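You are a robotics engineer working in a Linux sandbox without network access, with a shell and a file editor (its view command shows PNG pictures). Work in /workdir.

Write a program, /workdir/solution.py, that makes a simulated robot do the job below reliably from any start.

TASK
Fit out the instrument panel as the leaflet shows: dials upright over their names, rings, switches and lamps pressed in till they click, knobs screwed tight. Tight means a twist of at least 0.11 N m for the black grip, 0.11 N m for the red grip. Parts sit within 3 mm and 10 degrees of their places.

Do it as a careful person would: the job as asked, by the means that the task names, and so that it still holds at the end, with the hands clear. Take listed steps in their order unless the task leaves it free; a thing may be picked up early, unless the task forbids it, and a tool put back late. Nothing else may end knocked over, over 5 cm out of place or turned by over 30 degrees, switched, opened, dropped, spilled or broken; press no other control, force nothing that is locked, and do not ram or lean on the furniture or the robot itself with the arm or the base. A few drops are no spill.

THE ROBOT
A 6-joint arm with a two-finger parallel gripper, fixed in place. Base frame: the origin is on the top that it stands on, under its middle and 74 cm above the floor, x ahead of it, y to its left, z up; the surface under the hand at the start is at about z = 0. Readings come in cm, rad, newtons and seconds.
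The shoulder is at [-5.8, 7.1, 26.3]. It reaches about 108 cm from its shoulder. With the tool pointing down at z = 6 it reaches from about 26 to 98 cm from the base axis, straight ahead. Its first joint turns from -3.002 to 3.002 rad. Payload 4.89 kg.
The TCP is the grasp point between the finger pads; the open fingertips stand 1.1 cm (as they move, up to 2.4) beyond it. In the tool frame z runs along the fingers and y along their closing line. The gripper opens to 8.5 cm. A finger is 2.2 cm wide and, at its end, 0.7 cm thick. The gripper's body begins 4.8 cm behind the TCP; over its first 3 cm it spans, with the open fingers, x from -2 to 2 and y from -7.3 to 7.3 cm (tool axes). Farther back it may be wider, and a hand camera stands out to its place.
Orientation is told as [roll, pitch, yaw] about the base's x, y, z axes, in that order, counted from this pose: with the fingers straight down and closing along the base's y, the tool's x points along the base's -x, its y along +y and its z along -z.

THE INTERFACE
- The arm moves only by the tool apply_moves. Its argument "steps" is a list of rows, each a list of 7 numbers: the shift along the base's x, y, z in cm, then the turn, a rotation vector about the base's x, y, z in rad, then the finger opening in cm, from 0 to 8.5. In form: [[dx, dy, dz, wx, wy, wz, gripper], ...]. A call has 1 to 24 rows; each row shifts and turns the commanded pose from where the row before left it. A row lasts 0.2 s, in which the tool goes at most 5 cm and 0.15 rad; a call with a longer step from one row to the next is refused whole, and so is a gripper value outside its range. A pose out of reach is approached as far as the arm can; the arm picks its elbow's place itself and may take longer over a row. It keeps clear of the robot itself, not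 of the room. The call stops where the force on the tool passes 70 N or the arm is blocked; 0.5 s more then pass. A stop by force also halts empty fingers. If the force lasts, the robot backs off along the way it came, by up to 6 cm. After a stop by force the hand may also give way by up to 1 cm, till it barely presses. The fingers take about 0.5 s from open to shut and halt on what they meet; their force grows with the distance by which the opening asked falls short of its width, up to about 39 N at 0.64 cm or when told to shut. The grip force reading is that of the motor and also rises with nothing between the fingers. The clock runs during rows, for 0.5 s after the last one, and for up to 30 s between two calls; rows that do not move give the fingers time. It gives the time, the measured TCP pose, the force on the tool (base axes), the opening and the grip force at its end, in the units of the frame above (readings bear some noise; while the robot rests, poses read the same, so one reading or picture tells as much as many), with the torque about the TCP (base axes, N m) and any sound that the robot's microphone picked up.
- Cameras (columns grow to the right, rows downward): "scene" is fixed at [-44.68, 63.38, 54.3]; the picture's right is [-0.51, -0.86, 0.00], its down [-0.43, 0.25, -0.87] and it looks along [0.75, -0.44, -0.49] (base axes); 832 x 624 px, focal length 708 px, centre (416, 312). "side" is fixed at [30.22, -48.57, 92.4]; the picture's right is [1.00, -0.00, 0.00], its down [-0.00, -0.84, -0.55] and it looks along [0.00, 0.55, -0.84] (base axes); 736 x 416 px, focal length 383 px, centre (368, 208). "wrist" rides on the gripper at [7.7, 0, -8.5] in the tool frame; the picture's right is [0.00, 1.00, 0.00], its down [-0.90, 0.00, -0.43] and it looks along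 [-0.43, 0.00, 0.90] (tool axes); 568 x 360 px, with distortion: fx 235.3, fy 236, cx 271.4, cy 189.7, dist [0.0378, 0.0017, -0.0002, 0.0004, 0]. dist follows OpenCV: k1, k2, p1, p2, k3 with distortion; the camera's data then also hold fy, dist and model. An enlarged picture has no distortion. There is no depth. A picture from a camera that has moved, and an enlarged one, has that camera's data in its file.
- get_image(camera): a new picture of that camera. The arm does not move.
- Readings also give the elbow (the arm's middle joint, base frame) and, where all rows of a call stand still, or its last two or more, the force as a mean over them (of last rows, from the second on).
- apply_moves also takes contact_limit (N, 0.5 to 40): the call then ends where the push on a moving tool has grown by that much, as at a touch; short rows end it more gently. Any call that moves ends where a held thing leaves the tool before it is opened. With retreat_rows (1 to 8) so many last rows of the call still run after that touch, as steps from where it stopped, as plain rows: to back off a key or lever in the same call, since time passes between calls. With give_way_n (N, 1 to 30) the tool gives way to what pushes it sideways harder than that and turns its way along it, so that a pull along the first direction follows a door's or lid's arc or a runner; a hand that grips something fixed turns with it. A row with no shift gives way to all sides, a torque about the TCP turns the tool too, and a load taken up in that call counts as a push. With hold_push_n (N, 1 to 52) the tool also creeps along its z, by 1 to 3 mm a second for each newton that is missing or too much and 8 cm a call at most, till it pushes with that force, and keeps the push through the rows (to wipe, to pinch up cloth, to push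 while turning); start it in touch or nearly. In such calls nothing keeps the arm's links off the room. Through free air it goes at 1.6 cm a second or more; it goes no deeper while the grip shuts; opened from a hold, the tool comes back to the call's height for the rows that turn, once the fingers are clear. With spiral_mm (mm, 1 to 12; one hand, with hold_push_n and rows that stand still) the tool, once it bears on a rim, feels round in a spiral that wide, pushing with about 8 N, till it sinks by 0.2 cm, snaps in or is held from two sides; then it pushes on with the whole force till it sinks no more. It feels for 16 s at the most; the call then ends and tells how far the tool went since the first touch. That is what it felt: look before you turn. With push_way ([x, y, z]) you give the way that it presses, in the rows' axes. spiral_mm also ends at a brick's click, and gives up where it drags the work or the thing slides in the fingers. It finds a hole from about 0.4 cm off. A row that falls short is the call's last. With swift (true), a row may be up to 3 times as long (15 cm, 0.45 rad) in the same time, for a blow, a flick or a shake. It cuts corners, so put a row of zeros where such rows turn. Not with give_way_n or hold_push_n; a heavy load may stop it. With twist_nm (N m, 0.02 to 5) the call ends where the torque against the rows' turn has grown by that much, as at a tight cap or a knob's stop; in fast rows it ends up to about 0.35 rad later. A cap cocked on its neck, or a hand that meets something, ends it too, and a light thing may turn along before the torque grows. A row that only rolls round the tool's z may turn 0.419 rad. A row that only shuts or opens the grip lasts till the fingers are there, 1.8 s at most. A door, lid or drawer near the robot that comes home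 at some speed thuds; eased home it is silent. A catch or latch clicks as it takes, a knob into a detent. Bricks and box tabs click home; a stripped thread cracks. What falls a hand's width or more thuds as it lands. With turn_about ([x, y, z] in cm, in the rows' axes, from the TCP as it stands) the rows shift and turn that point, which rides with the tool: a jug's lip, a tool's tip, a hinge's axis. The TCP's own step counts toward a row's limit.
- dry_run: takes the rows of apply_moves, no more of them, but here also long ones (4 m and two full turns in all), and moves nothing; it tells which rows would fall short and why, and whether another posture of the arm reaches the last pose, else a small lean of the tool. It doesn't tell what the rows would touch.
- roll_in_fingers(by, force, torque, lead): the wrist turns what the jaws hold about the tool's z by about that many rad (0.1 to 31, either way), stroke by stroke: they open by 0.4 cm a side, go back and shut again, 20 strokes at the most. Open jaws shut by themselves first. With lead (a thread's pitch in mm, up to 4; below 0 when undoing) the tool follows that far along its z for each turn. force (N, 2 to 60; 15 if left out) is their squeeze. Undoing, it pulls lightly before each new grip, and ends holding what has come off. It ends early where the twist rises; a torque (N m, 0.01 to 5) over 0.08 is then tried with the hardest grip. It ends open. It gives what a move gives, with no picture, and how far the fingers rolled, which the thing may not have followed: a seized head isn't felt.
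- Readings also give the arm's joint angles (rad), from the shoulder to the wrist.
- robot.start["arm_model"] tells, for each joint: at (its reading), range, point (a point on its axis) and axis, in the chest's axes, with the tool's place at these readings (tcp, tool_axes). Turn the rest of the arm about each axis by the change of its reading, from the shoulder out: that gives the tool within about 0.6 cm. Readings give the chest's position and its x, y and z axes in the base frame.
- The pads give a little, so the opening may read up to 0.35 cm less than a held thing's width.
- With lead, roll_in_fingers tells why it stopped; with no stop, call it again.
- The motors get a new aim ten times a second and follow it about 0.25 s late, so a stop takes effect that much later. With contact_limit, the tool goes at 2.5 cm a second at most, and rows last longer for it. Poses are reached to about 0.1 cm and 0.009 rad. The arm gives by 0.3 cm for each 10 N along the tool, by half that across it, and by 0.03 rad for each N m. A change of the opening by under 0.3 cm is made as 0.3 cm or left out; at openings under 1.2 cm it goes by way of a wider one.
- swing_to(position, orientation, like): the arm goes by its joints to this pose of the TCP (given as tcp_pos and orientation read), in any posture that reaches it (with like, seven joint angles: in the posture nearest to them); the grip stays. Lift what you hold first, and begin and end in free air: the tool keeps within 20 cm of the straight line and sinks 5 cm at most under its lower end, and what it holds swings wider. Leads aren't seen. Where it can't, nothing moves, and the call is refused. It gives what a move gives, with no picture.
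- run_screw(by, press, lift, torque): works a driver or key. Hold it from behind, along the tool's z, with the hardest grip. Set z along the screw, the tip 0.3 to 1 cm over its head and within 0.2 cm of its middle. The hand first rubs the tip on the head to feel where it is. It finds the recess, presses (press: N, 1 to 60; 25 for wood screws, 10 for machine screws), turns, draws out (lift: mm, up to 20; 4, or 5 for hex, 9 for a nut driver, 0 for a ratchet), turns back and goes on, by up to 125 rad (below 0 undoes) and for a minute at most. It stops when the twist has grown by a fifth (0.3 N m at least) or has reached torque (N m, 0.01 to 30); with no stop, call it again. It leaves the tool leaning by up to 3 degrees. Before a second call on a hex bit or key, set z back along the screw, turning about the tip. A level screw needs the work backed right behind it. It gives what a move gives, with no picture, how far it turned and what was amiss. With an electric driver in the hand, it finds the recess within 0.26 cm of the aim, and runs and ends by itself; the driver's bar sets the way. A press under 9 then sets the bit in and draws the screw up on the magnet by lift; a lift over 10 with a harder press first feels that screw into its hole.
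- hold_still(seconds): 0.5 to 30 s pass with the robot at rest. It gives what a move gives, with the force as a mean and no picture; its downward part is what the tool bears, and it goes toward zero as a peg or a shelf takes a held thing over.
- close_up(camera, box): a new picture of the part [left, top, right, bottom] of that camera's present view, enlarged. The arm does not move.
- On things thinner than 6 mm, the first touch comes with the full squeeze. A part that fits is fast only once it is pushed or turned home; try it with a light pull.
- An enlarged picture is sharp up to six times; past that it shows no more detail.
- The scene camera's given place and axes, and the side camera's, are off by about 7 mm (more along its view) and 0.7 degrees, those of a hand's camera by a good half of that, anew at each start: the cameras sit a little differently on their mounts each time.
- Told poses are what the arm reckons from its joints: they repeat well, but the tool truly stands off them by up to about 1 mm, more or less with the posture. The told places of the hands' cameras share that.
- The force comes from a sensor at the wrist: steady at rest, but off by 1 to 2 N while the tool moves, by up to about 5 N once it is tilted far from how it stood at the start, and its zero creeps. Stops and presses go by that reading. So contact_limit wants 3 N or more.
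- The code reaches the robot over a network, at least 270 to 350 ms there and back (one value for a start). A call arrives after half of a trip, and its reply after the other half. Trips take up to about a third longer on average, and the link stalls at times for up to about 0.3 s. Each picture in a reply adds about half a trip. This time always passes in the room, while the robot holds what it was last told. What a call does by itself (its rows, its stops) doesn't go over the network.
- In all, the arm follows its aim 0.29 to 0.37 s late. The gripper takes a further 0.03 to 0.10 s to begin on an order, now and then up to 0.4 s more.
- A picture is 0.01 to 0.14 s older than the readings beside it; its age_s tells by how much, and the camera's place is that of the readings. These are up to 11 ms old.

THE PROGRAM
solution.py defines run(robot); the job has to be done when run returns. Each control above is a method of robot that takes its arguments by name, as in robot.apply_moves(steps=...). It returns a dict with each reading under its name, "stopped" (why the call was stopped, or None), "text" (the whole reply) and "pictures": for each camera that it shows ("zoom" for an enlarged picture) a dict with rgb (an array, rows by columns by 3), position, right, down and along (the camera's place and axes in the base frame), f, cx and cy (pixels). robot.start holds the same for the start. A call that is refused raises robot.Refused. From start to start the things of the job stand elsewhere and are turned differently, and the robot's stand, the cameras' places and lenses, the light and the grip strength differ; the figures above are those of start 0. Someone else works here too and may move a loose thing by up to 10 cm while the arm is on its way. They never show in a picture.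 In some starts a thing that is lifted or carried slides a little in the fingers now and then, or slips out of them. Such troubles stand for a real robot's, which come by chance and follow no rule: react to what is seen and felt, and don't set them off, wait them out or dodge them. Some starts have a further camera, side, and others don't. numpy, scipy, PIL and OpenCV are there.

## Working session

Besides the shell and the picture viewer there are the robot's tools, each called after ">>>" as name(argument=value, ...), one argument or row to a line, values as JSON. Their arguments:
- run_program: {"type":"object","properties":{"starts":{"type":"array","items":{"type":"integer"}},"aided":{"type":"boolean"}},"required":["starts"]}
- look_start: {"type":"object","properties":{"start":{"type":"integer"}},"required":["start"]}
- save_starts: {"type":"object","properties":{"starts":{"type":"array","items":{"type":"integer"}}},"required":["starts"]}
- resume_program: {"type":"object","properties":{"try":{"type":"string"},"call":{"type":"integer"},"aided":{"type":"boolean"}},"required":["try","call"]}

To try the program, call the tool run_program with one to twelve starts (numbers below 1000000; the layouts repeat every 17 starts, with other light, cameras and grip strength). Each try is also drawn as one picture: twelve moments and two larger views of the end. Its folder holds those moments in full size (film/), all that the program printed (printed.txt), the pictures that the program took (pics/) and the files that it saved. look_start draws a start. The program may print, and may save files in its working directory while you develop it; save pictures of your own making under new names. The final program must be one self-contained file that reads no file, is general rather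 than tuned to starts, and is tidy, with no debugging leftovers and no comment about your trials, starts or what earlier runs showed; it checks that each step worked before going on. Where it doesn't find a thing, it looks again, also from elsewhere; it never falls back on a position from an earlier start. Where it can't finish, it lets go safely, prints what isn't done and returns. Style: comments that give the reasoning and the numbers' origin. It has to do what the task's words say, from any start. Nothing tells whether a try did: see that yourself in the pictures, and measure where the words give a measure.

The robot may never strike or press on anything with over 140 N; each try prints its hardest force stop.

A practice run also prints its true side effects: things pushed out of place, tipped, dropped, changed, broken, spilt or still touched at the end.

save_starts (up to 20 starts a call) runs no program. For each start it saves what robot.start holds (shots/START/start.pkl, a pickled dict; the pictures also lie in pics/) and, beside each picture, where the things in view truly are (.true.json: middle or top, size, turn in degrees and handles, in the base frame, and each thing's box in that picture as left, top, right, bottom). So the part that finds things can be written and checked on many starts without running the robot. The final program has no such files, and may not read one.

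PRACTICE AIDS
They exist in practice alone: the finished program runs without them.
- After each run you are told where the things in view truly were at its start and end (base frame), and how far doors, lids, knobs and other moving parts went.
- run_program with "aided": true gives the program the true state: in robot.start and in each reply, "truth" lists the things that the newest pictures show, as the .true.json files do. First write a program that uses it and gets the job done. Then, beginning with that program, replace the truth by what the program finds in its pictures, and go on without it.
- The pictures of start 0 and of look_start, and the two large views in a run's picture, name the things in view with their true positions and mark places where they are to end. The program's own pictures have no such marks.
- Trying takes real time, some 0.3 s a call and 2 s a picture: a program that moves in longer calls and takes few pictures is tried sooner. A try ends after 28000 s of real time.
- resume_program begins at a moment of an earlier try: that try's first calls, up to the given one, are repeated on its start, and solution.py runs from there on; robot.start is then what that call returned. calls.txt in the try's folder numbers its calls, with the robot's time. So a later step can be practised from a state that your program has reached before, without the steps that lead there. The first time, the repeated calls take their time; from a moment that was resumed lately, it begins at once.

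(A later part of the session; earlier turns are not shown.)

View /workdir/dev/m1.png

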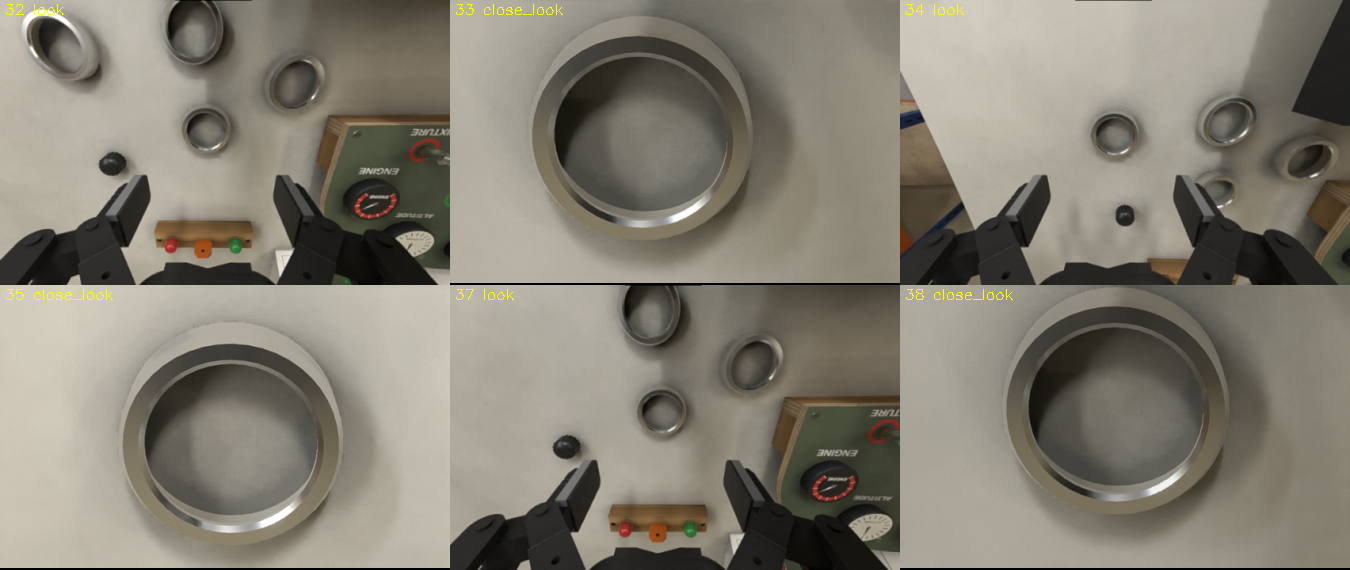

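```bash
cd /workdir; wc -l src/*.py; cat src/10_geom.py src/20_arm.py
```

```text
  148 src/10_geom.py
  296 src/20_arm.py
  196 src/25_room.py
  142 src/30_panel.py
  293 src/40_parts.py
  184 src/50_bench.py
  502 src/60_fitter.py
   18 src/70_job.py
 1779 total
import re
from collections import namedtuple
from contextlib import suppress
from functools import cached_property
from itertools import islice

import cv2
import numpy as np
from scipy.ndimage import gaussian_filter1d
from scipy.optimize import least_squares
from scipy.spatial.transform import Rotation

# Lengths are in cm, angles in rad and forces in N throughout.


class Trouble(Exception):
    """A step did not work as it should."""


def wrap(angle):
    return (angle + np.pi) % (2 * np.pi) - np.pi


def unit(angle):
    """Level unit vector(s) in the plane."""
    return np.stack([np.cos(angle), np.sin(angle)], -1)


def turn2(angle):
    c, s = np.cos(angle), np.sin(angle)
    return np.array([[c, -s], [s, c]])


def turn3(angle):
    return Rotation.from_rotvec([0, 0, angle]).as_matrix()


def at_height(xy, z):
    xy = np.asarray(xy, float)[..., :2]
    return np.concatenate([xy, np.broadcast_to(z, xy.shape[:-1])[..., None]], -1)


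def sample(image, uv):
    """An image's values at pixel places of any shape; zero outside it."""
    flat = np.asarray(uv, np.float32).reshape(-1, 2)
    count, width = len(flat), 1024   # remap takes no side longer than 32767
    grid = np.zeros((-(-max(count, 1) // width) * width, 2), np.float32)
    grid[:count] = flat
    values = cv2.remap(image, grid.reshape(-1, width, 2), None, cv2.INTER_LINEAR)
    return values.reshape((-1,) + image.shape[2:])[:count].reshape(uv.shape[:-1] + image.shape[2:])


FINGERS_DOWN = np.diag([-1.0, 1.0, -1.0])


def tool_axes(orientation):
    return Rotation.from_euler("xyz", orientation).as_matrix() @ FINGERS_DOWN


class Pose:
    """A tool pose.  The hand camera looks along `heading`, the jaws close across it, and
    `lean` swings the fingers about their closing line towards the camera's side."""

    def __init__(self, position, heading, lean=0.0):
        self.p, self.heading, self.lean = np.array(position, float), float(heading), float(lean)
        self.R = tool_axes([0.0, self.lean, self.heading])

    def shifted(self, shift):
        return Pose(self.p + shift, self.heading, self.lean)

    def at(self, z):
        return Pose(at_height(self.p, z), self.heading, self.lean)


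class View:
    """One picture with its camera."""

    def __init__(self, picture):
        self.rgb = picture["rgb"]
        u, _, vt = np.linalg.svd(np.array([picture["right"], picture["down"], picture["along"]], float).T)
        self.c, self.R = np.array(picture["position"], float), u @ vt
        self.f = np.array([picture["f"], picture.get("fy", picture["f"])])
        # The told centre counts from the picture's corner, arrays from the first pixel's middle.
        self.centre = np.array([picture["cx"], picture["cy"]]) - 0.5
        self.dist = np.array(picture.get("dist", np.zeros(5)), float)
        self.size = np.array(self.rgb.shape[1::-1])

    @cached_property
    def smooth(self):
        return cv2.GaussianBlur(self.rgb.astype(np.float32), (0, 0), 0.7)

    def project(self, points):
        q = (np.asarray(points, float) - self.c) @ self.R
        depth = np.maximum(q[..., 2], 1e-3)
        x, y = np.clip(q[..., 0] / depth, -9, 9), np.clip(q[..., 1] / depth, -9, 9)
        k1, k2, p1, p2, k3 = self.dist
        r2 = x * x + y * y
        k = 1 + r2 * (k1 + r2 * (k2 + r2 * k3))
        bent = np.stack([x * k + 2 * p1 * x * y + p2 * (r2 + 2 * x * x),
                         y * k + 2 * p2 * x * y + p1 * (r2 + 2 * y * y)], -1)
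        return bent * self.f + self.centre

    def inside(self, uv, margin=2):
        return ((uv >= margin) & (uv <= self.size - 1 - margin)).all(-1)

    def in_sight(self, points):
        return ((points - self.c) @ self.R[:, 2] > 1) & self.inside(self.project(points))

    def rays(self, uv):
        flat = ((np.asarray(uv, float) - self.centre) / self.f).reshape(-1, 1, 2)
        if self.dist.any():
            flat = cv2.undistortPoints(flat, np.eye(3), self.dist)
        return at_height(flat.reshape(-1, 2), 1.0) @ self.R.T

    def on_level(self, uv, z):
        """Where the pixels' rays meet the level plane at height z."""
        rays = self.rays(uv)
        return (self.c + rays * ((z - self.c[2]) / rays[:, 2])[:, None])[:, :2]

    def sample(self, uv):
        return sample(self.smooth, uv)


def level_grid(centre, half, step, angle=0.0):
    """Points of a level grid about `centre`, as rows by columns by 2, y growing with the rows."""
    nx, ny = np.round(np.broadcast_to(half, 2) / step).astype(int)
    grid = np.stack(np.meshgrid(np.arange(-nx, nx + 1), np.arange(-ny, ny + 1)), -1) * step
    return grid @ turn2(angle).T + np.asarray(centre)[:2]


def pixel_size(view, point):
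    """How many cm a pixel spans at a point."""
    return float((point - view.c) @ view.R[:, 2] / view.f[0])


def plan_view(view, centre, half, step, z, blur):
    """The level plane at height z as seen from straight above, blurred to about `blur` cm."""
    image = view.sample(view.project(at_height(level_grid(centre, half, step), z)))
    more = blur ** 2 - (1.1 * pixel_size(view, at_height(centre, z))) ** 2
    return cv2.GaussianBlur(image, (0, 0), np.sqrt(more) / step) if more > 0 else image


def edge_field(image, step, faint):
    """Edge directions as vectors of double the angle (so that light-to-dark equals dark-to-light),
    whose length nears 1 where the colours change by much more than the share `faint` per cm."""
    dy, dx = np.gradient(np.log(image + 12), step, axis=(0, 1))
    strength = (dx * dx + dy * dy).mean(-1) + faint ** 2
    return np.dstack([(dx * dx - dy * dy).mean(-1) / strength, (2 * dx * dy).mean(-1) / strength]).astype(np.float32)


# ---------------------------------------------------------------------------------------------
# The arm
# ---------------------------------------------------------------------------------------------

OPEN = 8.5
ROW_SHIFT, ROW_TURN, ROWS = 4.6, 0.14, 24   # a little under the interface's limits for a row
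USUAL, FLIPPED = 1, -1                      # the wrist's two postures: the sign of its middle joint
MAST = (-8.0, -17.0)                        # the mast on the robot's own stand
# What the readings may be off by, with the sizes that are stated for it: the hand camera's place and
# turn in its own axes, then the zeros of the four joints between the first and the last.
ERROR_SIZES = np.array([0.4] * 3 + [0.007] * 3 + [0.003] * 4)


def tip_reach(gap):
    """How far the fingertips stand beyond the TCP, as felt by touching the bench."""
    return float(np.interp(gap, [0, 1.8, 3.0, 5.0, 6.5, 8.5], [2.35, 2.35, 2.28, 2.0, 1.7, 1.08]))


class Kinematics:
    """Closed-form joint angles, with the lengths taken from the robot's own arm model."""

    def __init__(self, start):
        model = start["arm_model"]
        chest = np.array(start["chest position"])
        point, axis = np.array(model["point"]) + chest, np.array(model["axis"])
        side = axis[1]

        def length(a, b):
            d = point[b] - point[a]
            return np.linalg.norm(d - side * (d @ side))

        self.shoulder = point[0]
        self.upper, self.fore = length(1, 3), length(3, 4)
        self.offset = (point[5] - point[0]) @ side
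        self.wrist, self.hand = abs(axis[5:7] @ (np.array(model["tcp"]) + chest - point[5]))
        self.low, self.high = np.array(model["range"]).T
        self.tall = []      # solids high enough for the forearm and the wrist to meet

    def radius(self, p):
        return float(np.linalg.norm(p[:2] - self.shoulder[:2]))

    def bearing(self, p):
        return float(np.arctan2(p[1] - self.shoulder[1], p[0] - self.shoulder[0]))

    def joints(self, pose, posture):
        """The seven joint readings for a pose, or None if the links cannot span it."""
        along = pose.R[:, 2]
        centre = pose.p - self.hand * along
        if self.radius(centre) <= self.offset:
            return None
        q1 = self.bearing(centre) - np.arcsin(self.offset / self.radius(centre))
        out, side = at_height(unit(q1), 0.0), at_height(unit(q1 + np.pi / 2), 0.0)
        link = posture * np.cross(along, side)
        link /= np.linalg.norm(link) + 1e-9
        end = centre - self.wrist * link - self.shoulder
        x, z = end @ out, end[2]
        cos3 = (x * x + z * z - self.upper ** 2 - self.fore ** 2) / (2 * self.upper * self.fore)
        if abs(cos3) > 1:
            return None
        q3 = np.arccos(cos3)
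        q2 = np.arctan2(x, z) - np.arctan2(self.fore * np.sin(q3), self.upper + self.fore * cos3)
        middle = (self.low[4] + self.high[4]) / 2
        q4 = middle + wrap(q2 + q3 - np.arctan2(-link[2], link @ out) - middle)
        q5 = np.arctan2(along @ np.cross(side, link), along @ side)
        q6 = np.arctan2(-pose.R[:, 0] @ np.cross(along, link), -pose.R[:, 0] @ link)
        return np.array([q1, q2, 0.0, q3, q4, q5, q6])

    def place(self, q):
        """TCP and tool axes for joint readings."""
        out, side = at_height(unit(q[0]), 0.0), at_height(unit(q[0] + np.pi / 2), 0.0)
        up = np.array([0.0, 0.0, 1.0])
        pitch = q[1] + q[3] - q[4]
        link = out * np.cos(pitch) - up * np.sin(pitch)
        along = side * np.cos(q[5]) + np.cross(side, link) * np.sin(q[5])
        x = -link * np.cos(q[6]) - np.cross(along, link) * np.sin(q[6])
        p = (self.shoulder + self.upper * (out * np.sin(q[1]) + up * np.cos(q[1]))
             + self.fore * (out * np.sin(q[1] + q[3]) + up * np.cos(q[1] + q[3]))
             + self.offset * side + self.wrist * link + self.hand * along)
        return p, np.stack([x, np.cross(along, x), along], 1)

    def stands_off(self, q, errors):
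        """The level shift and the turn that take the tool from its told pose to its true one."""
        (p, R), (true_p, true_R) = self.place(q), self.place(q + np.insert(errors[6:], [0, 1, 4], 0.0))
        return at_height(true_p - p, 0.0), true_R @ R.T

    def allows(self, pose, posture, spare=0.0):
        """Joint readings if the pose is within the joints' ranges, with the arm off itself and the room.

        By dry runs, the forearm meets the shoulder once the elbow is bent beyond 2.79 rad, and
        the wrist does once its centre is within 19 to 20 cm of the first axis.  An elbow of at
        least 0.25 rad leaves some stretch for small corrections."""
        q = self.joints(pose, posture)
        if q is None or not 0.25 + spare <= q[3] <= 2.77 - spare / 4:
            return None
        if self.radius(pose.p - self.hand * pose.R[:, 2]) < 20.0 + 4 * spare:
            return None
        margin = np.array([0.05, 0.05, 0.0, 0.0, 0.04, 0.05, 0.13]) + spare * np.array([1, 1, 0, 0, 0.3, 1, 1])
        if ((q < self.low + margin) | (q > self.high - margin)).any():
            return None
        out, side, up = turn3(q[0]).T
        elbow = self.shoulder + self.upper * (out * np.sin(q[1]) + up * np.cos(q[1]))
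        # Leaning back, the upper arm (radius 6.5) may meet the mast (radius 3.5) on the stand.
        upper = np.linspace(self.shoulder, elbow, 5)[:, None] + np.array([0.0, 7.0, 14.0])[:, None] * side
        if np.linalg.norm(upper[..., :2] - MAST, axis=-1).min() < 10.5:
            return None
        # The forearm's end and the wrist (radius 5.5) are level with the top of the leaflet when the hand is low.
        fore = out * np.sin(q[1] + q[3]) + up * np.cos(q[1] + q[3])
        wrist = elbow + self.fore * fore + np.r_[np.array([-3.0, 2.0, 8.0, self.offset])[:, None] * side, [-7 * fore, -14 * fore]]
        return q if all(solid.distance(wrist).min() > 6.5 + 8 * spare for solid in self.tall) else None


class HandView(View):
    """A picture from the hand camera, taken as the arm stands now."""

    def __init__(self, picture, arm):
        super().__init__(picture)
        self.kin, self.joints, self.gap = arm.kin, np.array(arm.reading["joint angles"]), arm.width
        self.told_c, self.told_R = self.c, self.R
        self.tool_R = self.R @ arm.camera_axes.T
        self.tool_p = self.c - self.tool_R @ arm.camera_at
        self.correct(arm.errors)

    def correct(self, errors):
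        self.shift, turn = self.kin.stands_off(self.joints, errors)
        self.c = self.tool_p + self.shift + turn @ (self.told_c + self.told_R @ errors[:3] - self.tool_p)
        self.R = turn @ self.told_R @ Rotation.from_rotvec(errors[3:6]).as_matrix()
        return self

    @cached_property
    def hand(self):
        """The pixels that the fingers and the gripper's body take up."""
        mask = np.zeros(self.rgb.shape[:2], np.uint8)
        reach, half = tip_reach(self.gap), self.gap / 2
        pad = [(x, y, z) for x in (-1.15, 1.15) for y in (half - 0.03, half + 1.45) for z in (reach + 0.05, reach - 4)]
        link = [(x, y, z) for x in (-2, 2) for y, z in ((half, reach - 3.7), (half + 3.3, reach - 4), (7, -7), (0, -7))]
        body = [(x, y, z) for x in (-2.1, 2.1) for y in (0, 4) for z in (-4.6, -7)]
        for corners in (pad, link, body):
            for side in (1, -1):
                uv = self.project(np.array(corners) * [1, side, 1] @ self.tool_R.T + self.tool_p + self.shift)
                cv2.fillConvexPoly(mask, cv2.convexHull(np.clip(uv, -9e3, 9e3).round().astype(np.int32)), 255)
        return mask

    def in_sight(self, points):
        return super().in_sight(points) & (sample(self.hand, self.project(points)) == 0)


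class Arm:
    """Moves the tool to absolute poses and keeps the latest readings."""

    def __init__(self, robot):
        self.robot, self.reading = robot, robot.start
        self.kin = Kinematics(robot.start)
        self.gap = min(OPEN, robot.start["finger_gap"])
        self.errors, self.shift = np.zeros(len(ERROR_SIZES)), np.zeros(3)
        self.aim_p, self.aim_R = self.p, self.R
        self.heard = ""
        camera = View(robot.start["pictures"]["wrist"])
        self.camera_at = self.R.T @ (camera.c - self.p)
        self.camera_axes = self.R.T @ camera.R

    @property
    def p(self):
        return np.array(self.reading["tcp_pos"], float) + self.shift

    @property
    def R(self):
        return tool_axes(self.reading["orientation"])

    @property
    def force(self):
        return np.array(self.reading.get("mean force", self.reading["contact_force"]), float)

    @property
    def width(self):
        return self.reading["finger_gap"]

    @property
    def posture(self):
        return USUAL if self.reading["joint angles"][5] > 0 else FLIPPED

    @property
    def pose(self):
        """The commanded pose."""
        heading = np.arctan2(-self.aim_R[0, 1], self.aim_R[1, 1])
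        lean = np.arctan2(self.aim_R[2, 0], -self.aim_R[2, 2])
        return Pose(self.aim_p, heading, lean)

    def ask(self, name, **arguments):
        try:
            return getattr(self.robot, name)(**arguments)
        except self.robot.Refused as refusal:
            raise Trouble(f"{name} was refused ({refusal})") from None

    def call(self, name, **arguments):
        reply = self.ask(name, **arguments)
        self.reading = reply
        self.heard += reply["text"]
        self.correct(self.errors)
        return reply

    def correct(self, errors):
        """Counts the measured and the commanded place from where the tool truly stands."""
        shift, _ = self.kin.stands_off(np.array(self.reading["joint angles"]), errors)
        self.aim_p = self.aim_p + shift - self.shift
        self.errors, self.shift = errors, shift

    def resync(self):
        self.aim_p, self.aim_R = self.p, self.R

    def rows(self, rows, **options):
        """Runs rows of any number; True if they all ran as asked.

        Rows count from the commanded pose, which the replies don't tell, so it is tracked here.
        Under load it lies beyond the measured one by the arm's give: 0.3 cm for 10 N along the
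        tool.  A reading in free air that is off by more than the arm's accuracy resets it."""
        for first in range(0, len(rows), ROWS):
            part = np.array(rows[first:first + ROWS], float)
            before = self.aim_p
            reply = self.call("apply_moves", steps=part.tolist(), **options)
            self.gap = part[-1, 6]
            self.aim_p = self.aim_p + part[:, :3].sum(0)
            for row in part:
                self.aim_R = Rotation.from_rotvec(row[3:6]).as_matrix() @ self.aim_R
            if "on the row's line" in reply["text"] and not part[:, 3:6].any() and part[:, :3].any():
                way = (self.aim_p - before) / np.linalg.norm(self.aim_p - before)
                self.aim_p = before + way * ((self.p - before) @ way)
            elif reply["stopped"] or "out of reach" in reply["text"]:
                self.resync()
            elif "hold_push_n" in options:
                self.aim_p = self.p - [0, 0, 0.03 * self.force[2]]
            elif np.linalg.norm(self.force) < 3 and not part[-1, :6].any():
                if np.linalg.norm(self.p - self.aim_p) > 0.16:
                    self.aim_p = self.p
                if Rotation.from_matrix(self.R @ self.aim_R.T).magnitude() > 0.016:
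                    self.aim_R = self.R
            if reply["stopped"] or "out of reach" in reply["text"]:
                return False
        return True

    def in_reach(self, route, then=(), gap=None):
        """Asks the robot whether it can follow a route, thinned out to fit one call, and then more poses."""
        picks = np.unique(np.linspace(len(route) - 1, 0, min(len(route), ROWS - len(then))).round().astype(int))
        rows, p, R = [], self.aim_p, self.aim_R
        for pose in [route[i] for i in picks] + list(then):
            rows.append([*(pose.p - p), *Rotation.from_matrix(pose.R @ R.T).as_rotvec(), self.gap if gap is None else gap])
            p, R = pose.p, pose.R
        return "fall short" not in self.ask("dry_run", steps=np.array(rows).tolist())["text"]

    def rows_through(self, poses, gap=None, step=ROW_SHIFT):
        """Rows from the commanded pose through the given poses, each leg a straight line."""
        gap = self.gap if gap is None else gap
        rows, p, R = [], self.aim_p, self.aim_R
        for pose in poses:
            shift, turn = pose.p - p, Rotation.from_matrix(pose.R @ R.T).as_rotvec()
            count = int(max(1, np.ceil(np.linalg.norm(shift) / step), np.ceil(np.linalg.norm(turn) / ROW_TURN)))
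            rows += [[*(shift / count), *(turn / count), gap]] * count
            p, R = pose.p, pose.R
        return rows

    def still(self, count=1, gap=None):
        return [[0, 0, 0, 0, 0, 0, self.gap if gap is None else gap]] * count

    def go(self, *poses, gap=None, step=ROW_SHIFT, rest=1, **options):
        return self.rows(self.rows_through(poses, gap, step) + self.still(rest, gap), **options)

    def jaws(self, gap):
        self.rows(self.still(3, gap))

    def settle(self, pose, within=0.035):
        """Goes to a pose close by, and takes out what the joints' friction leaves over."""
        self.go(pose)
        for _ in range(2):
            miss = pose.p - self.p
            if not within < np.linalg.norm(miss[:2]) < 0.5:
                break
            self.rows([[miss[0], miss[1], 0, 0, 0, 0, self.gap]] + self.still())

    def view_from(self, pose):
        """The hand camera as it would stand at a pose, without a picture."""
        right, down, along = (pose.R @ self.camera_axes).T
        return HandView(dict(self.robot.start["pictures"]["wrist"], position=pose.p - self.shift + pose.R @ self.camera_at,
                             right=right, down=down, along=along), self)

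    def look(self, around=None):
        """A picture from the hand camera; enlarged to hold the given points, if any."""
        if around is None:
            return HandView(self.ask("get_image", camera="wrist")["pictures"]["wrist"], self)
        whole = self.view_from(self.pose)
        uv = np.clip(whole.project(around).reshape(-1, 2), 0, whole.size)
        # The picture keeps its shape, and gains no detail past six times.
        half = whole.size * np.clip((np.ptp(uv, axis=0) / whole.size).max(), 1 / 6, 0.9) / 2
        middle = np.clip((uv.min(0) + uv.max(0)) / 2, half, whole.size - half)
        box = [int(round(v)) for v in (*(middle - half), *(middle + half))]
        return HandView(self.ask("close_up", camera="wrist", box=box)["pictures"]["zoom"], self)
```

```bash
cd /workdir; cat src/60_fitter.py
```

```text
# ---------------------------------------------------------------------------------------------
# Fetching and fitting
# ---------------------------------------------------------------------------------------------

# How each kind of part is handled, measured from pictures and by touch:
#   width  the jaws' opening on it       tips   the fingertips' height when it is picked up
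#   stem   its lowest point then         rise   how much higher it stands in its seat
#   entry  how far it goes down into or onto its seat (a knob: before it is turned)
Handling = namedtuple("Handling", "width tips stem rise entry")
HANDLING = {
    "gauge": Handling(4.80, 2.36, 0.0, 1.8, 2.1),
    "ring": Handling(5.54, 0.40, 0.0, 4.0, 1.3),
    "toggle": Handling(1.68, 2.20, 0.6, 1.9, 1.4),
    "lens": Handling(1.70, 2.65, 0.8, 1.9, 1.2),
    "key": Handling(0.59, 2.80, 0.6, 2.3, 1.4),
    "knob": Handling(2.60, 0.30, 0.0, 6.3, 0.6),
}
# What clicks in is pressed from above with the fingertips: on the ring's band, or either side of the
# lever.  A dome takes one fingertip alone, since two that share its top chatter on it.  These are
# the opening, how far the hand stands aside, and the height of the pressed surface when home.
PRESSES = {"ring": (4.2, 0.0, 5.62), "toggle": (1.25, 0.0, 5.05), "lens": (1.3, 1.0, 5.75)}
KEYED = ("gauge", "toggle", "key")      # these must keep their turn
HOVER = 1.6         # the last stop over a seat: room for a part that has slid down in the fingers
HOME = 0.4          # a part that stands no higher than this is in its seat; on a rim it stands 0.6 to 2.2 high
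FEEL, CREEP = 0.25, 0.13    # cm a row where a touch is possible, and where it is sure: the impact grows with the speed
ALL_ROUND = np.arange(24) * np.pi / 12
LEANS = (0.0, 0.2, -0.2, 0.35, -0.35, 0.5, -0.5, 0.65, -0.65, 0.8, 0.95)
# What to put up with, in rising order: a swing to the wrist's other posture, a leaning hand, setting a
# part down to grip it anew, and a swing with the part in hand, which takes it 30 cm high.
SWING_COST, LEAN_COST, REGRIP_COST, LOADED_SWING_COST = 1.0, 2.5, 4.5, 9.0
Way = namedtuple("Way", "cost pose back posture gap part", defaults=[None])


def measure(view, part, white):
    """Fits one expected part."""
    if part.kind == "gauge":        # in its seat, a ring may cover the dial's edge
        return fit_gauge(view, part.xy, part.z, 1.95 if part.z else 2.4)
    if part.kind == "ring":
        return fit_ring(view, part.xy, part.z)
    return fit_outline(view, part, white, turns=(-0.15, 0.0, 0.15))


def askew(seen, part, degrees):
    """A seat leaves a part no room to shift, but one that stands high on the rim looks 0.7 cm off and more."""
    return (seen.name != part.name or abs(wrap(seen.angle - part.angle)) > np.radians(degrees)
            or np.linalg.norm(seen.xy - part.xy) > 0.6)


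def grasp_pose(part, heading, lean=0.0):
    """The pose whose fingertips are at the part's height for them.  A leaning finger has a corner
    lowest, and bears best with that corner near the part's middle."""
    how = HANDLING[part.kind]
    R = Pose((0, 0, 0), heading, lean).R
    reach = tip_reach(how.width)
    p = at_height(part.xy, 0.0) - R @ [-1.1 * np.clip(lean / 0.8, -1, 1), 0, reach]
    p[2] = part.z + how.tips + reach * np.cos(lean) + 1.1 * abs(np.sin(lean))
    return Pose(p, heading, lean)


def carried(grasp, part, xy, turn, z=0.0):
    """The tool's pose that takes a part, gripped at `grasp`, to another place, turn and height."""
    p = at_height(xy + turn2(turn) @ (grasp.p[:2] - part.xy), grasp.p[2] + z - part.z)
    return Pose(p, grasp.heading + turn, grasp.lean)


class Fitter:
    def __init__(self, robot):
        self.arm = Arm(robot)
        self.kin, self.mover = self.arm.kin, Mover(self.arm)
        self.bench = Bench(self.arm, self.mover)
        self.held = None        # the part in the hand, as it stood when it was gripped
        self.taken = None       # the way by which it was taken, with the tool's pose at the grip
        self.tried = []         # the grips tried in this step
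        self.astray = None      # a part that was let go in its seat, till it has passed its check

    # --- Choosing ways -------------------------------------------------------------------------

    def ways(self, pose, gaps, solids, height, plumb=None):
        """The ways to come down to a pose from `height` above it, in either posture.  Down to `plumb`
        above it, a leaning hand may come along its fingers.  The cost counts the joints' travel, and
        things that stand within 0.8 cm beside the fingers."""
        up, back = np.array([0.0, 0.0, 1.0]), -pose.R[:, 2]
        for posture in (USUAL, FLIPPED):
            joints = self.kin.allows(pose, posture, 0.03)
            if joints is None:
                continue
            for straight in (height, 3.0, plumb) if plumb and pose.lean else (height,):
                path = [pose.shifted(straight * up), pose.shifted(straight * up + (height - straight) / back[2] * back)]
                if (all(self.kin.allows(step, posture, 0.03) is not None for step in path)
                        and clearance(self.mover.skin(between(pose, path[0], 4) + between(*path, 4), OPEN), self.mover.solids) > 1.3):
                    break
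            else:
                continue
            moving = 0.08 * abs(joints - self.arm.reading["joint angles"]).max()
            for choice, gap in enumerate(gaps):
                skin = hand_points(gap) @ pose.R.T + pose.p
                if clearance(skin, solids) > 0.05 and skin[:, 2].min() > 0.1:
                    room = np.array([solid.distance(skin + 0.6 * up).min() for solid in solids])
                    yield Way(moving + 0.5 * choice + 4 * (np.maximum(0.8 - room, 0) ** 2).sum(), pose, path, posture, gap)

    def go_above(self, ways, gap=None):
        """Goes to the top of the cheapest way that the robot's dry run passes all along, also 4 mm
        nearer to its base, which leaves room to correct the aim.  Returns that way, or None."""
        ways, swing = list(ways), SWING_COST if self.held is None else LOADED_SWING_COST
        for _ in range(min(len(ways), 60)):
            way = ways.pop(np.argmin([way.cost + swing * (way.posture != self.arm.posture) for way in ways]))
            inward = at_height(-0.4 * unit(self.kin.bearing(way.pose.p)), 0.0)
            then = [way.back[0], way.pose] + [pose.shifted(inward) for pose in (way.pose, *way.back)]
            if self.mover.reach(way.back[-1], way.posture, gap, then):
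                return way
        return None

    def around_seat(self, seat, but=None):
        return [solid for solid in self.bench.obstacles(but) if -0.3 < solid.distance(at_height(seat, 4.0)) < 22]

    def ways_to_seat(self, part, grasp, seat):
        """The ways to bring a part, gripped at `grasp`, to its seat.  Only an upright hand turns a knob."""
        if part.kind == "knob" and grasp.lean:
            return []
        how, solids = HANDLING[part.kind], self.around_seat(seat, part)
        turns = [self.bench.panel.angle - part.angle] if part.kind in KEYED else ALL_ROUND - grasp.heading
        return [way for turn in turns for way in self.ways(carried(grasp, part, seat, turn, how.rise),
                                                           [how.width + 0.9], solids, how.entry + HOVER)]

    def ways_to_pick(self, part, seat, leans):
        """The ways to pick a part up, with the cost of getting it into its seat."""
        how = HANDLING[part.kind]
        solids = [solid for solid in self.bench.obstacles(but=part) if solid.distance(part.middle) < 22]
        headings = {"toggle": part.angle + np.array([0.5, -0.5]) * np.pi,
                    "key": part.angle + np.array([0, 1]) * np.pi}.get(part.kind, ALL_ROUND)
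        gaps, onward = [how.width + 1.3, how.width + 0.7], {}
        plumb = 3.0 if part.kind in ON_RACKS or part.z else 0.5     # a stem has to be drawn out straight
        for lean in leans:
            for heading in headings:
                for way in self.ways(grasp_pose(part, heading, lean), gaps, solids, OVER_ALL + 0.3 - how.stem - part.z, plumb):
                    key = (heading * (part.kind in KEYED), lean)
                    if key not in onward:
                        onward[key] = self.ways_to_seat(part, way.pose, seat)
                    later = [to.cost + LOADED_SWING_COST * (to.posture != way.posture) for to in onward[key]]
                    later += [REGRIP_COST] * (part.kind not in ON_RACKS)
                    if later:
                        doubt = 3 * (part.score < SURE[part.kind])
                        yield way._replace(cost=way.cost + (LEAN_COST + 6 * lean ** 2) * (lean != 0) + min(later) + doubt, part=part)

    # --- Picking up ----------------------------------------------------------------------------

    def close_look(self, part):
        around = at_height(level_grid(part.xy, part.radius + 1.0, part.radius + 1.0), part.middle[2])
        return measure(self.arm.look(around), part, self.bench.white)

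    def holds(self, part):
        return abs(self.arm.width - HANDLING[part.kind].width) < 0.3

    def go_to_pick(self, parts, seat):
        """Goes over the handiest of the parts.  The hand leans only where an upright one doesn't get at
        any: close to the arm's base, or at the end of its reach.  Grips that have failed cost more.  Returns
        the way, or None."""
        for leans, limit in ((LEANS[:1], LEAN_COST + 1), (LEANS, np.inf)):
            ways = [way._replace(cost=way.cost + sum(2.0 for pose in self.tried if np.linalg.norm(pose.p - way.pose.p) < 2
                                                     and abs(wrap(pose.heading - way.pose.heading)) < 0.8))
                    for part in parts for way in self.ways_to_pick(part, seat, leans)]
            way = self.go_above((way for way in ways if way.cost < limit), OPEN)
            if way is not None:
                self.tried.append(way.pose)
                return way
        return None

    def pick(self, name, seat):
        """Picks up a part of this name.  Things may have been moved since they were last seen, so
        the grip is aimed by pictures from right above, and planned anew if they differ."""
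        near = None
        for _ in range(8):
            if not self.bench.search([name], near):
                raise Trouble("it was not found")
            parts = self.bench.named(name)
            if name not in ("bezel ring", "toggle"):
                parts = [max(parts, key=lambda part: part.score)]
            way = self.go_to_pick(parts, seat)
            if way is None:     # the part, or what seems to be in the way, may have been misread
                near = parts[0].xy
                self.bench.forget_around(near)
                continue
            part = way.part
            near = part.xy
            self.bench.look()
            seen = self.close_look(part)
            self.bench.forget(part)
            if seen.score < 0.92 * SURE[seen.kind]:
                continue
            self.bench.parts.append(seen)
            aimed = grasp_pose(seen, way.pose.heading + (seen.angle - part.angle) * (seen.kind in ("toggle", "key")), way.pose.lean)
            skin = hand_points(way.gap) @ aimed.R.T + aimed.p
            if seen.name == name and np.linalg.norm(seen.xy - part.xy) < 0.6 and clearance(skin, self.bench.obstacles(but=seen)) > 0:
                if self.grip(seen, aimed, way):
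                    return
        raise Trouble("it could not be gripped")

    def back_out(self, path):
        """Leaves along a path, or straight for its end if that is barred."""
        if not self.arm.go(*path) and not self.arm.go(path[-1]):
            raise Trouble("the hand cannot back out")

    def grip(self, part, pose, way):
        """Grips a part at a pose close to the way's, and lifts it.  False if it isn't there."""
        arm, how = self.arm, HANDLING[part.kind]
        path = [Pose(step.p + pose.p - way.pose.p, pose.heading, pose.lean) for step in way.back]
        arm.go(path[1], gap=way.gap, rest=2)
        # Down to the height of the tallest loose part at speed, then feeling for anything in the way.
        if pose.lean or part.z:
            down = arm.go(path[0], pose, step=FEEL, contact_limit=7)
        else:
            down = arm.go(pose.at(pose.p[2] + 5.1 - how.tips), rest=0) and arm.go(pose, step=FEEL, contact_limit=7)
        if down:
            arm.settle(pose)
            if how.width > 3:       # wide jaws that shut on nothing would reach down to the bench
                arm.jaws(how.width - 1.0)
            if arm.width > how.width - 0.3:
                arm.jaws(0.0)
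        if not down or not self.holds(part):
            arm.jaws(way.gap)
            self.back_out(path)
            return False
        self.bench.forget(part)
        self.held, self.astray = part, None
        # A part in a rack or seat pulls the hand to its middle, and is drawn out from there so as not to rub.
        pull = (arm.p - pose.p) @ pose.R[:, 1] * pose.R[:, 1]
        self.taken = way._replace(pose=Pose(arm.p - pull, pose.heading, pose.lean), back=path)
        self.mover.load = (np.r_[part.points, [at_height(part.xy, part.z + how.stem)]] - pose.p) @ pose.R
        drawn = pose.shifted(pull + [0, 0, min(2.0, path[0].p[2] - pose.p[2])])
        arm.go(pose.shifted(pull), drawn, step=0.6, rest=0)
        self.back_out([step.shifted(pull) for step in path])
        if not self.holds(part):
            raise Trouble("it was lost in lifting")
        return True

    def let_go(self, gap):
        self.arm.jaws(gap)
        self.held, self.mover.load = None, np.zeros((0, 3))

    # --- Putting down --------------------------------------------------------------------------

    def rise(self, z):
        """Straight up.  Fingers that pressed on something may be told that they have lost it."""
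        for _ in range(3):
            if self.arm.go(self.arm.pose.at(z)):
                return
        raise Trouble("the hand cannot rise")

    def touch_down(self, z):
        """Creeps straight down to a height at most; True if something was met."""
        return not self.arm.go(self.arm.pose.at(z), step=CREEP, contact_limit=5, rest=0)

    def ease(self):
        """Takes a push off the tool, down to about 3 N, so that nothing jumps when the jaws open."""
        if self.arm.force[2] > 4:
            self.arm.go(self.arm.pose.shifted([0, 0, 0.03 * (self.arm.force[2] - 3)]))

    def caught(self):
        """Whether the held part is held from both sides.  A move of 3 mm to either side meets with
        over 9 N in all in a seat, and with 4 N of friction at most on a rim."""
        arm = self.arm
        pose, pushes = arm.pose, []
        for side in (1, -1):
            arm.go(pose.shifted(0.3 * side * pose.R[:, 1]), step=CREEP, rest=2)
            pushes.append(-side * arm.force @ pose.R[:, 1])
        arm.go(pose)
        return sum(pushes) > 7

    def insert(self, way):
        """Lowers the held part from the top of a way into a seat.  If it stops high, a push takes it over
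        a chamfer; else it is on the rim, where a spiral finds the hole, or it has slid down in the
        fingers and is in all the same."""
        arm, home = self.arm, way.pose.p[2]
        hover = way.pose.at(home + HANDLING[self.held.kind].entry + HOVER)
        arm.settle(hover)
        inside = self.touch_down(home - 0.6)
        for search in ({}, {"spiral_mm": 5}):
            if inside and arm.p[2] > home + HOME and self.holds(self.held):
                arm.rows(arm.still(5), hold_push_n=10, push_way=[0, 0, -1], **search)
        self.ease()
        if inside and np.linalg.norm(arm.p - way.pose.p) > HOME:
            inside = self.caught()
        if not inside or not self.holds(self.held):
            self.rise(hover.p[2])
            raise Trouble("it did not go into its seat")

    def lay(self, way, part):
        """Comes down a way till the held part stands on the bench, and leaves it there as `part`."""
        self.arm.go(way.back[0], way.pose.shifted([0, 0, -0.6]), step=CREEP, contact_limit=5, rest=0)
        if self.arm.p[2] < way.pose.p[2] + HOVER:
            self.let_go(way.gap)
            self.bench.parts.append(part)
        self.back_out(way.back)

    def put_on_bench(self):
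        """Puts the held part on a free spot that an upright hand comes down to in either posture."""
        part, grasp = self.held, self.taken.pose
        solids = self.bench.obstacles()
        spots = self.bench.panel.to_base(level_grid((0, -8), (46, 14), 2.0).reshape(-1, 2))
        room = np.min([solid.distance(at_height(spots, 1.0)) for solid in solids], axis=0) - part.radius
        costs = np.linalg.norm(spots - self.arm.p[:2], axis=1) + 10 * np.maximum(5 - room, 0)
        gaps = [HANDLING[part.kind].width + 1.0]
        handy = (spot for spot in spots[np.argsort(costs)]
                 if all(self.kin.allows(Pose(at_height(spot, z), self.kin.bearing(spot) + 1.2), posture, 0.1) is not None
                        for posture in (USUAL, FLIPPED) for z in (2.0, 15.0)))
        for spot in islice(handy, 12):
            way = self.go_above(way for turn in ALL_ROUND[::2]
                                for way in self.ways(carried(grasp, part, spot, turn), gaps, solids, OVER_ALL + 0.3))
            if way is not None:
                self.lay(way, Part(part.name, spot, part.angle + way.pose.heading - grasp.heading, part.score))
            if self.held is None:
                return

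    def put_back(self):
        """Puts the held part back where it was taken from."""
        part, way = self.held, self.taken
        if not self.mover.reach(way.back[-1], way.posture):
            return
        if part.kind not in ON_RACKS and not part.z:
            return self.lay(way, part)
        self.arm.go(way.back[0])
        self.insert(way)
        self.let_go(way.gap)
        if part.z:
            self.astray = part
        else:
            self.bench.parts.append(part)
        self.back_out(way.back)

    def put_away(self):
        """Frees the hand.  A part with a stem stands only in its rack."""
        if not self.holds(self.held):
            self.let_go(self.arm.width)
        if self.held is not None and self.held.kind not in ON_RACKS:
            self.put_on_bench()
        if self.held is not None:
            self.put_back()
        if self.held is not None:
            raise Trouble("there is no place to set it down")

    # --- Fitting -------------------------------------------------------------------------------

    def clicked(self):
        return re.search(r"heard:.*(snap|click)", self.arm.heard) is not None

    def press(self, part):
        """Presses a seated part from above, harder and harder, till it clicks."""
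        arm = self.arm
        gap, aside, top = PRESSES[part.kind]
        # A toggle's head leaves room beside its lever only along its long side.
        headings = part.angle + np.array([0, np.pi]) if part.kind == "toggle" else arm.pose.heading + ALL_ROUND
        poses = [Pose(at_height(part.xy + side * aside * unit(heading + np.pi / 2), top + tip_reach(gap)), heading)
                 for heading in headings for side in ((1, -1) if aside else (0,))]
        # The arm gives outwards under load, which a single finger bears best if it is the inner one.
        way = self.go_above((way._replace(cost=way.cost - 0.4 * self.kin.radius(pose.p)) for pose in poses
                             for way in self.ways(pose, [gap], self.around_seat(part.xy), 3.5)), gap)
        if way is None:
            raise Trouble("there is no way to press it")
        if abs(arm.width - gap) > 0.3:
            arm.jaws(gap)
        arm.settle(way.pose.shifted([0, 0, 1.2]))
        if self.touch_down(way.pose.p[2] - 0.4):
            for force in (24, 37, 50):      # push fits take 45 N at the most
                if not self.clicked():
                    arm.rows(arm.still(6), hold_push_n=force)
        self.rise(way.back[-1].p[2])
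        if not self.clicked():
            raise Trouble("it did not click")

    def roll(self, by, torque=0.22):
        """Turns a knob along its thread (M6, pitch 1 mm), up to twice the twist that the task asks
        for.  Returns how far, and why it stopped."""
        reply = self.arm.call("roll_in_fingers", by=by, force=15, torque=torque, lead=1.0 if by > 0 else -1.0)
        self.arm.resync()
        self.arm.gap = 0.0 if "still held" in reply["text"] else self.arm.width
        rolled = re.search(r"fingers rolled: ([-\d.]+)", reply["text"])
        return abs(float(rolled.group(1))) if rolled else 0.0, "".join(re.findall(r"stopped:.*", reply["text"]))

    def screw(self, way):
        """Turns a knob down its stud.  The stud has six turns of thread; a knob that is tight before
        four is cross-threaded, and is taken off again."""
        arm, rolled, why = self.arm, 0.0, ""
        slid = arm.p[2] - way.pose.p[2]
        if abs(slid) > HOME:    # after one turn the jaws are open, and can take the knob at its proper depth
            rolled, why = self.roll(2 * np.pi)
            arm.go(arm.pose.shifted([0, 0, -slid]), step=CREEP, contact_limit=5)
        while not why and rolled < 60:
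            more, why = self.roll(24)
            rolled += max(more, 1.0)
        tight = "rose to the torque" in why and rolled > 25
        if tight or "still held" not in self.roll(-31, 0.3)[1]:
            self.let_go(way.gap)
        self.rise(way.back[-1].p[2] + 1.0)
        if not tight:
            raise Trouble("it did not get tight")

    def seen_in_seat(self, part):
        """Looks at a part in its seat; in glare or shade also from other sides, and takes the best look."""
        looks = [self.close_look(part)]
        for turn in (0.0, 1.6, -1.6):
            if looks[-1].score < SURE[part.kind] and self.bench.go_over_panel(self.bench.panel.from_base(part.xy), 13, turn):
                looks.append(self.close_look(part))
        best = max(looks, key=lambda seen: seen.score)
        return best if best.score > 0.7 * SURE[part.kind] else None

    def inspect(self, part):
        """A part that has been let go must be within half the turn allowed."""
        self.astray = self.seen_in_seat(part)
        if self.astray is None:
            raise Trouble("it is not to be seen in its seat")
        if askew(self.astray, part, 5):
            raise Trouble("it sits askew")

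    def check_dial(self, seat):
        """A ring that rubs on its way down may turn the dial.  Then it comes off again, and the dial's
        step is taken up anew."""
        dial = min(self.bench.fitted, key=lambda part: np.linalg.norm(part.xy - seat))
        seen = self.seen_in_seat(dial)
        if seen is not None and askew(seen, dial, 7):
            self.retake(seat)
            if self.held is not None:
                self.put_away()
            self.astray = seen
            self.bench.fitted.remove(dial)
            self.bench.left.insert(0, (dial.name, self.bench.left[0][1]))
            raise Trouble("it turned its dial")

    def retake(self, seat):
        """Grips the part that was let go in its seat, if it is still there."""
        way = self.go_to_pick([self.astray], seat)
        if way is None:
            raise Trouble("there is no way to take it out again")
        if not self.grip(self.astray, way.pose, way):
            self.astray = None

    def bring(self, name, seat):
        """Gets a part of this name over its seat, and returns the way down."""
        for _ in range(4):
            if self.held is None and self.astray is not None:
                self.retake(seat)
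            if self.held is None:
                self.pick(name, seat)
            if self.held.name == name:
                way = self.go_above(way for way in self.ways_to_seat(self.held, self.taken.pose, seat)
                                    if way.posture == self.arm.posture or self.held.kind in ON_RACKS)
                if way is not None and self.holds(self.held):
                    return way
            self.put_away()
        raise Trouble("its seat is out of reach")

    def fit(self, name, seat):
        way = self.bring(name, seat)
        part = Part(name, seat, self.bench.panel.angle, self.held.score, HANDLING[self.held.kind].rise)
        self.arm.heard = ""
        self.insert(way)
        if part.kind == "knob":
            self.screw(way)
        else:
            self.astray = part
            self.let_go(way.gap)
            self.rise(OVER_ALL + 1.5)
            if part.kind not in PRESSES:
                self.inspect(part)
            elif not self.clicked():
                if part.kind == "ring":
                    self.check_dial(seat)
                self.press(part)
        self.astray, self.tried = None, []
        self.bench.fitted.append(part)

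    def work(self):
        """Does the steps in their order, with four tries for each.  After a trouble the part is gripped
        anew, which also mends a grip gone askew."""
        troubles = []
        while self.bench.left:
            name, seat = step = self.bench.left[0]
            try:
                self.fit(name, self.bench.panel.to_base(seat))
                self.bench.left.pop(0)
            except Trouble:
                troubles.append(step)
                if troubles.count(step) == 4:
                    raise
                if self.held is not None:
                    with suppress(Trouble):
                        self.put_away()

    def withdraw(self):
        """Ends with an empty hand, well over the panel."""
        with suppress(Trouble):
            if self.held is not None:
                self.put_away()
        with suppress(Trouble):
            if self.held is not None:
                height = self.arm.p[2]
                self.arm.go(self.arm.pose.at(0.0), step=FEEL, contact_limit=5)
                self.let_go(self.arm.width + 1.0)
                self.rise(height)
            if self.bench.panel is not None:
                self.bench.go_over_panel((0, 0), 20, 0.0)
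```

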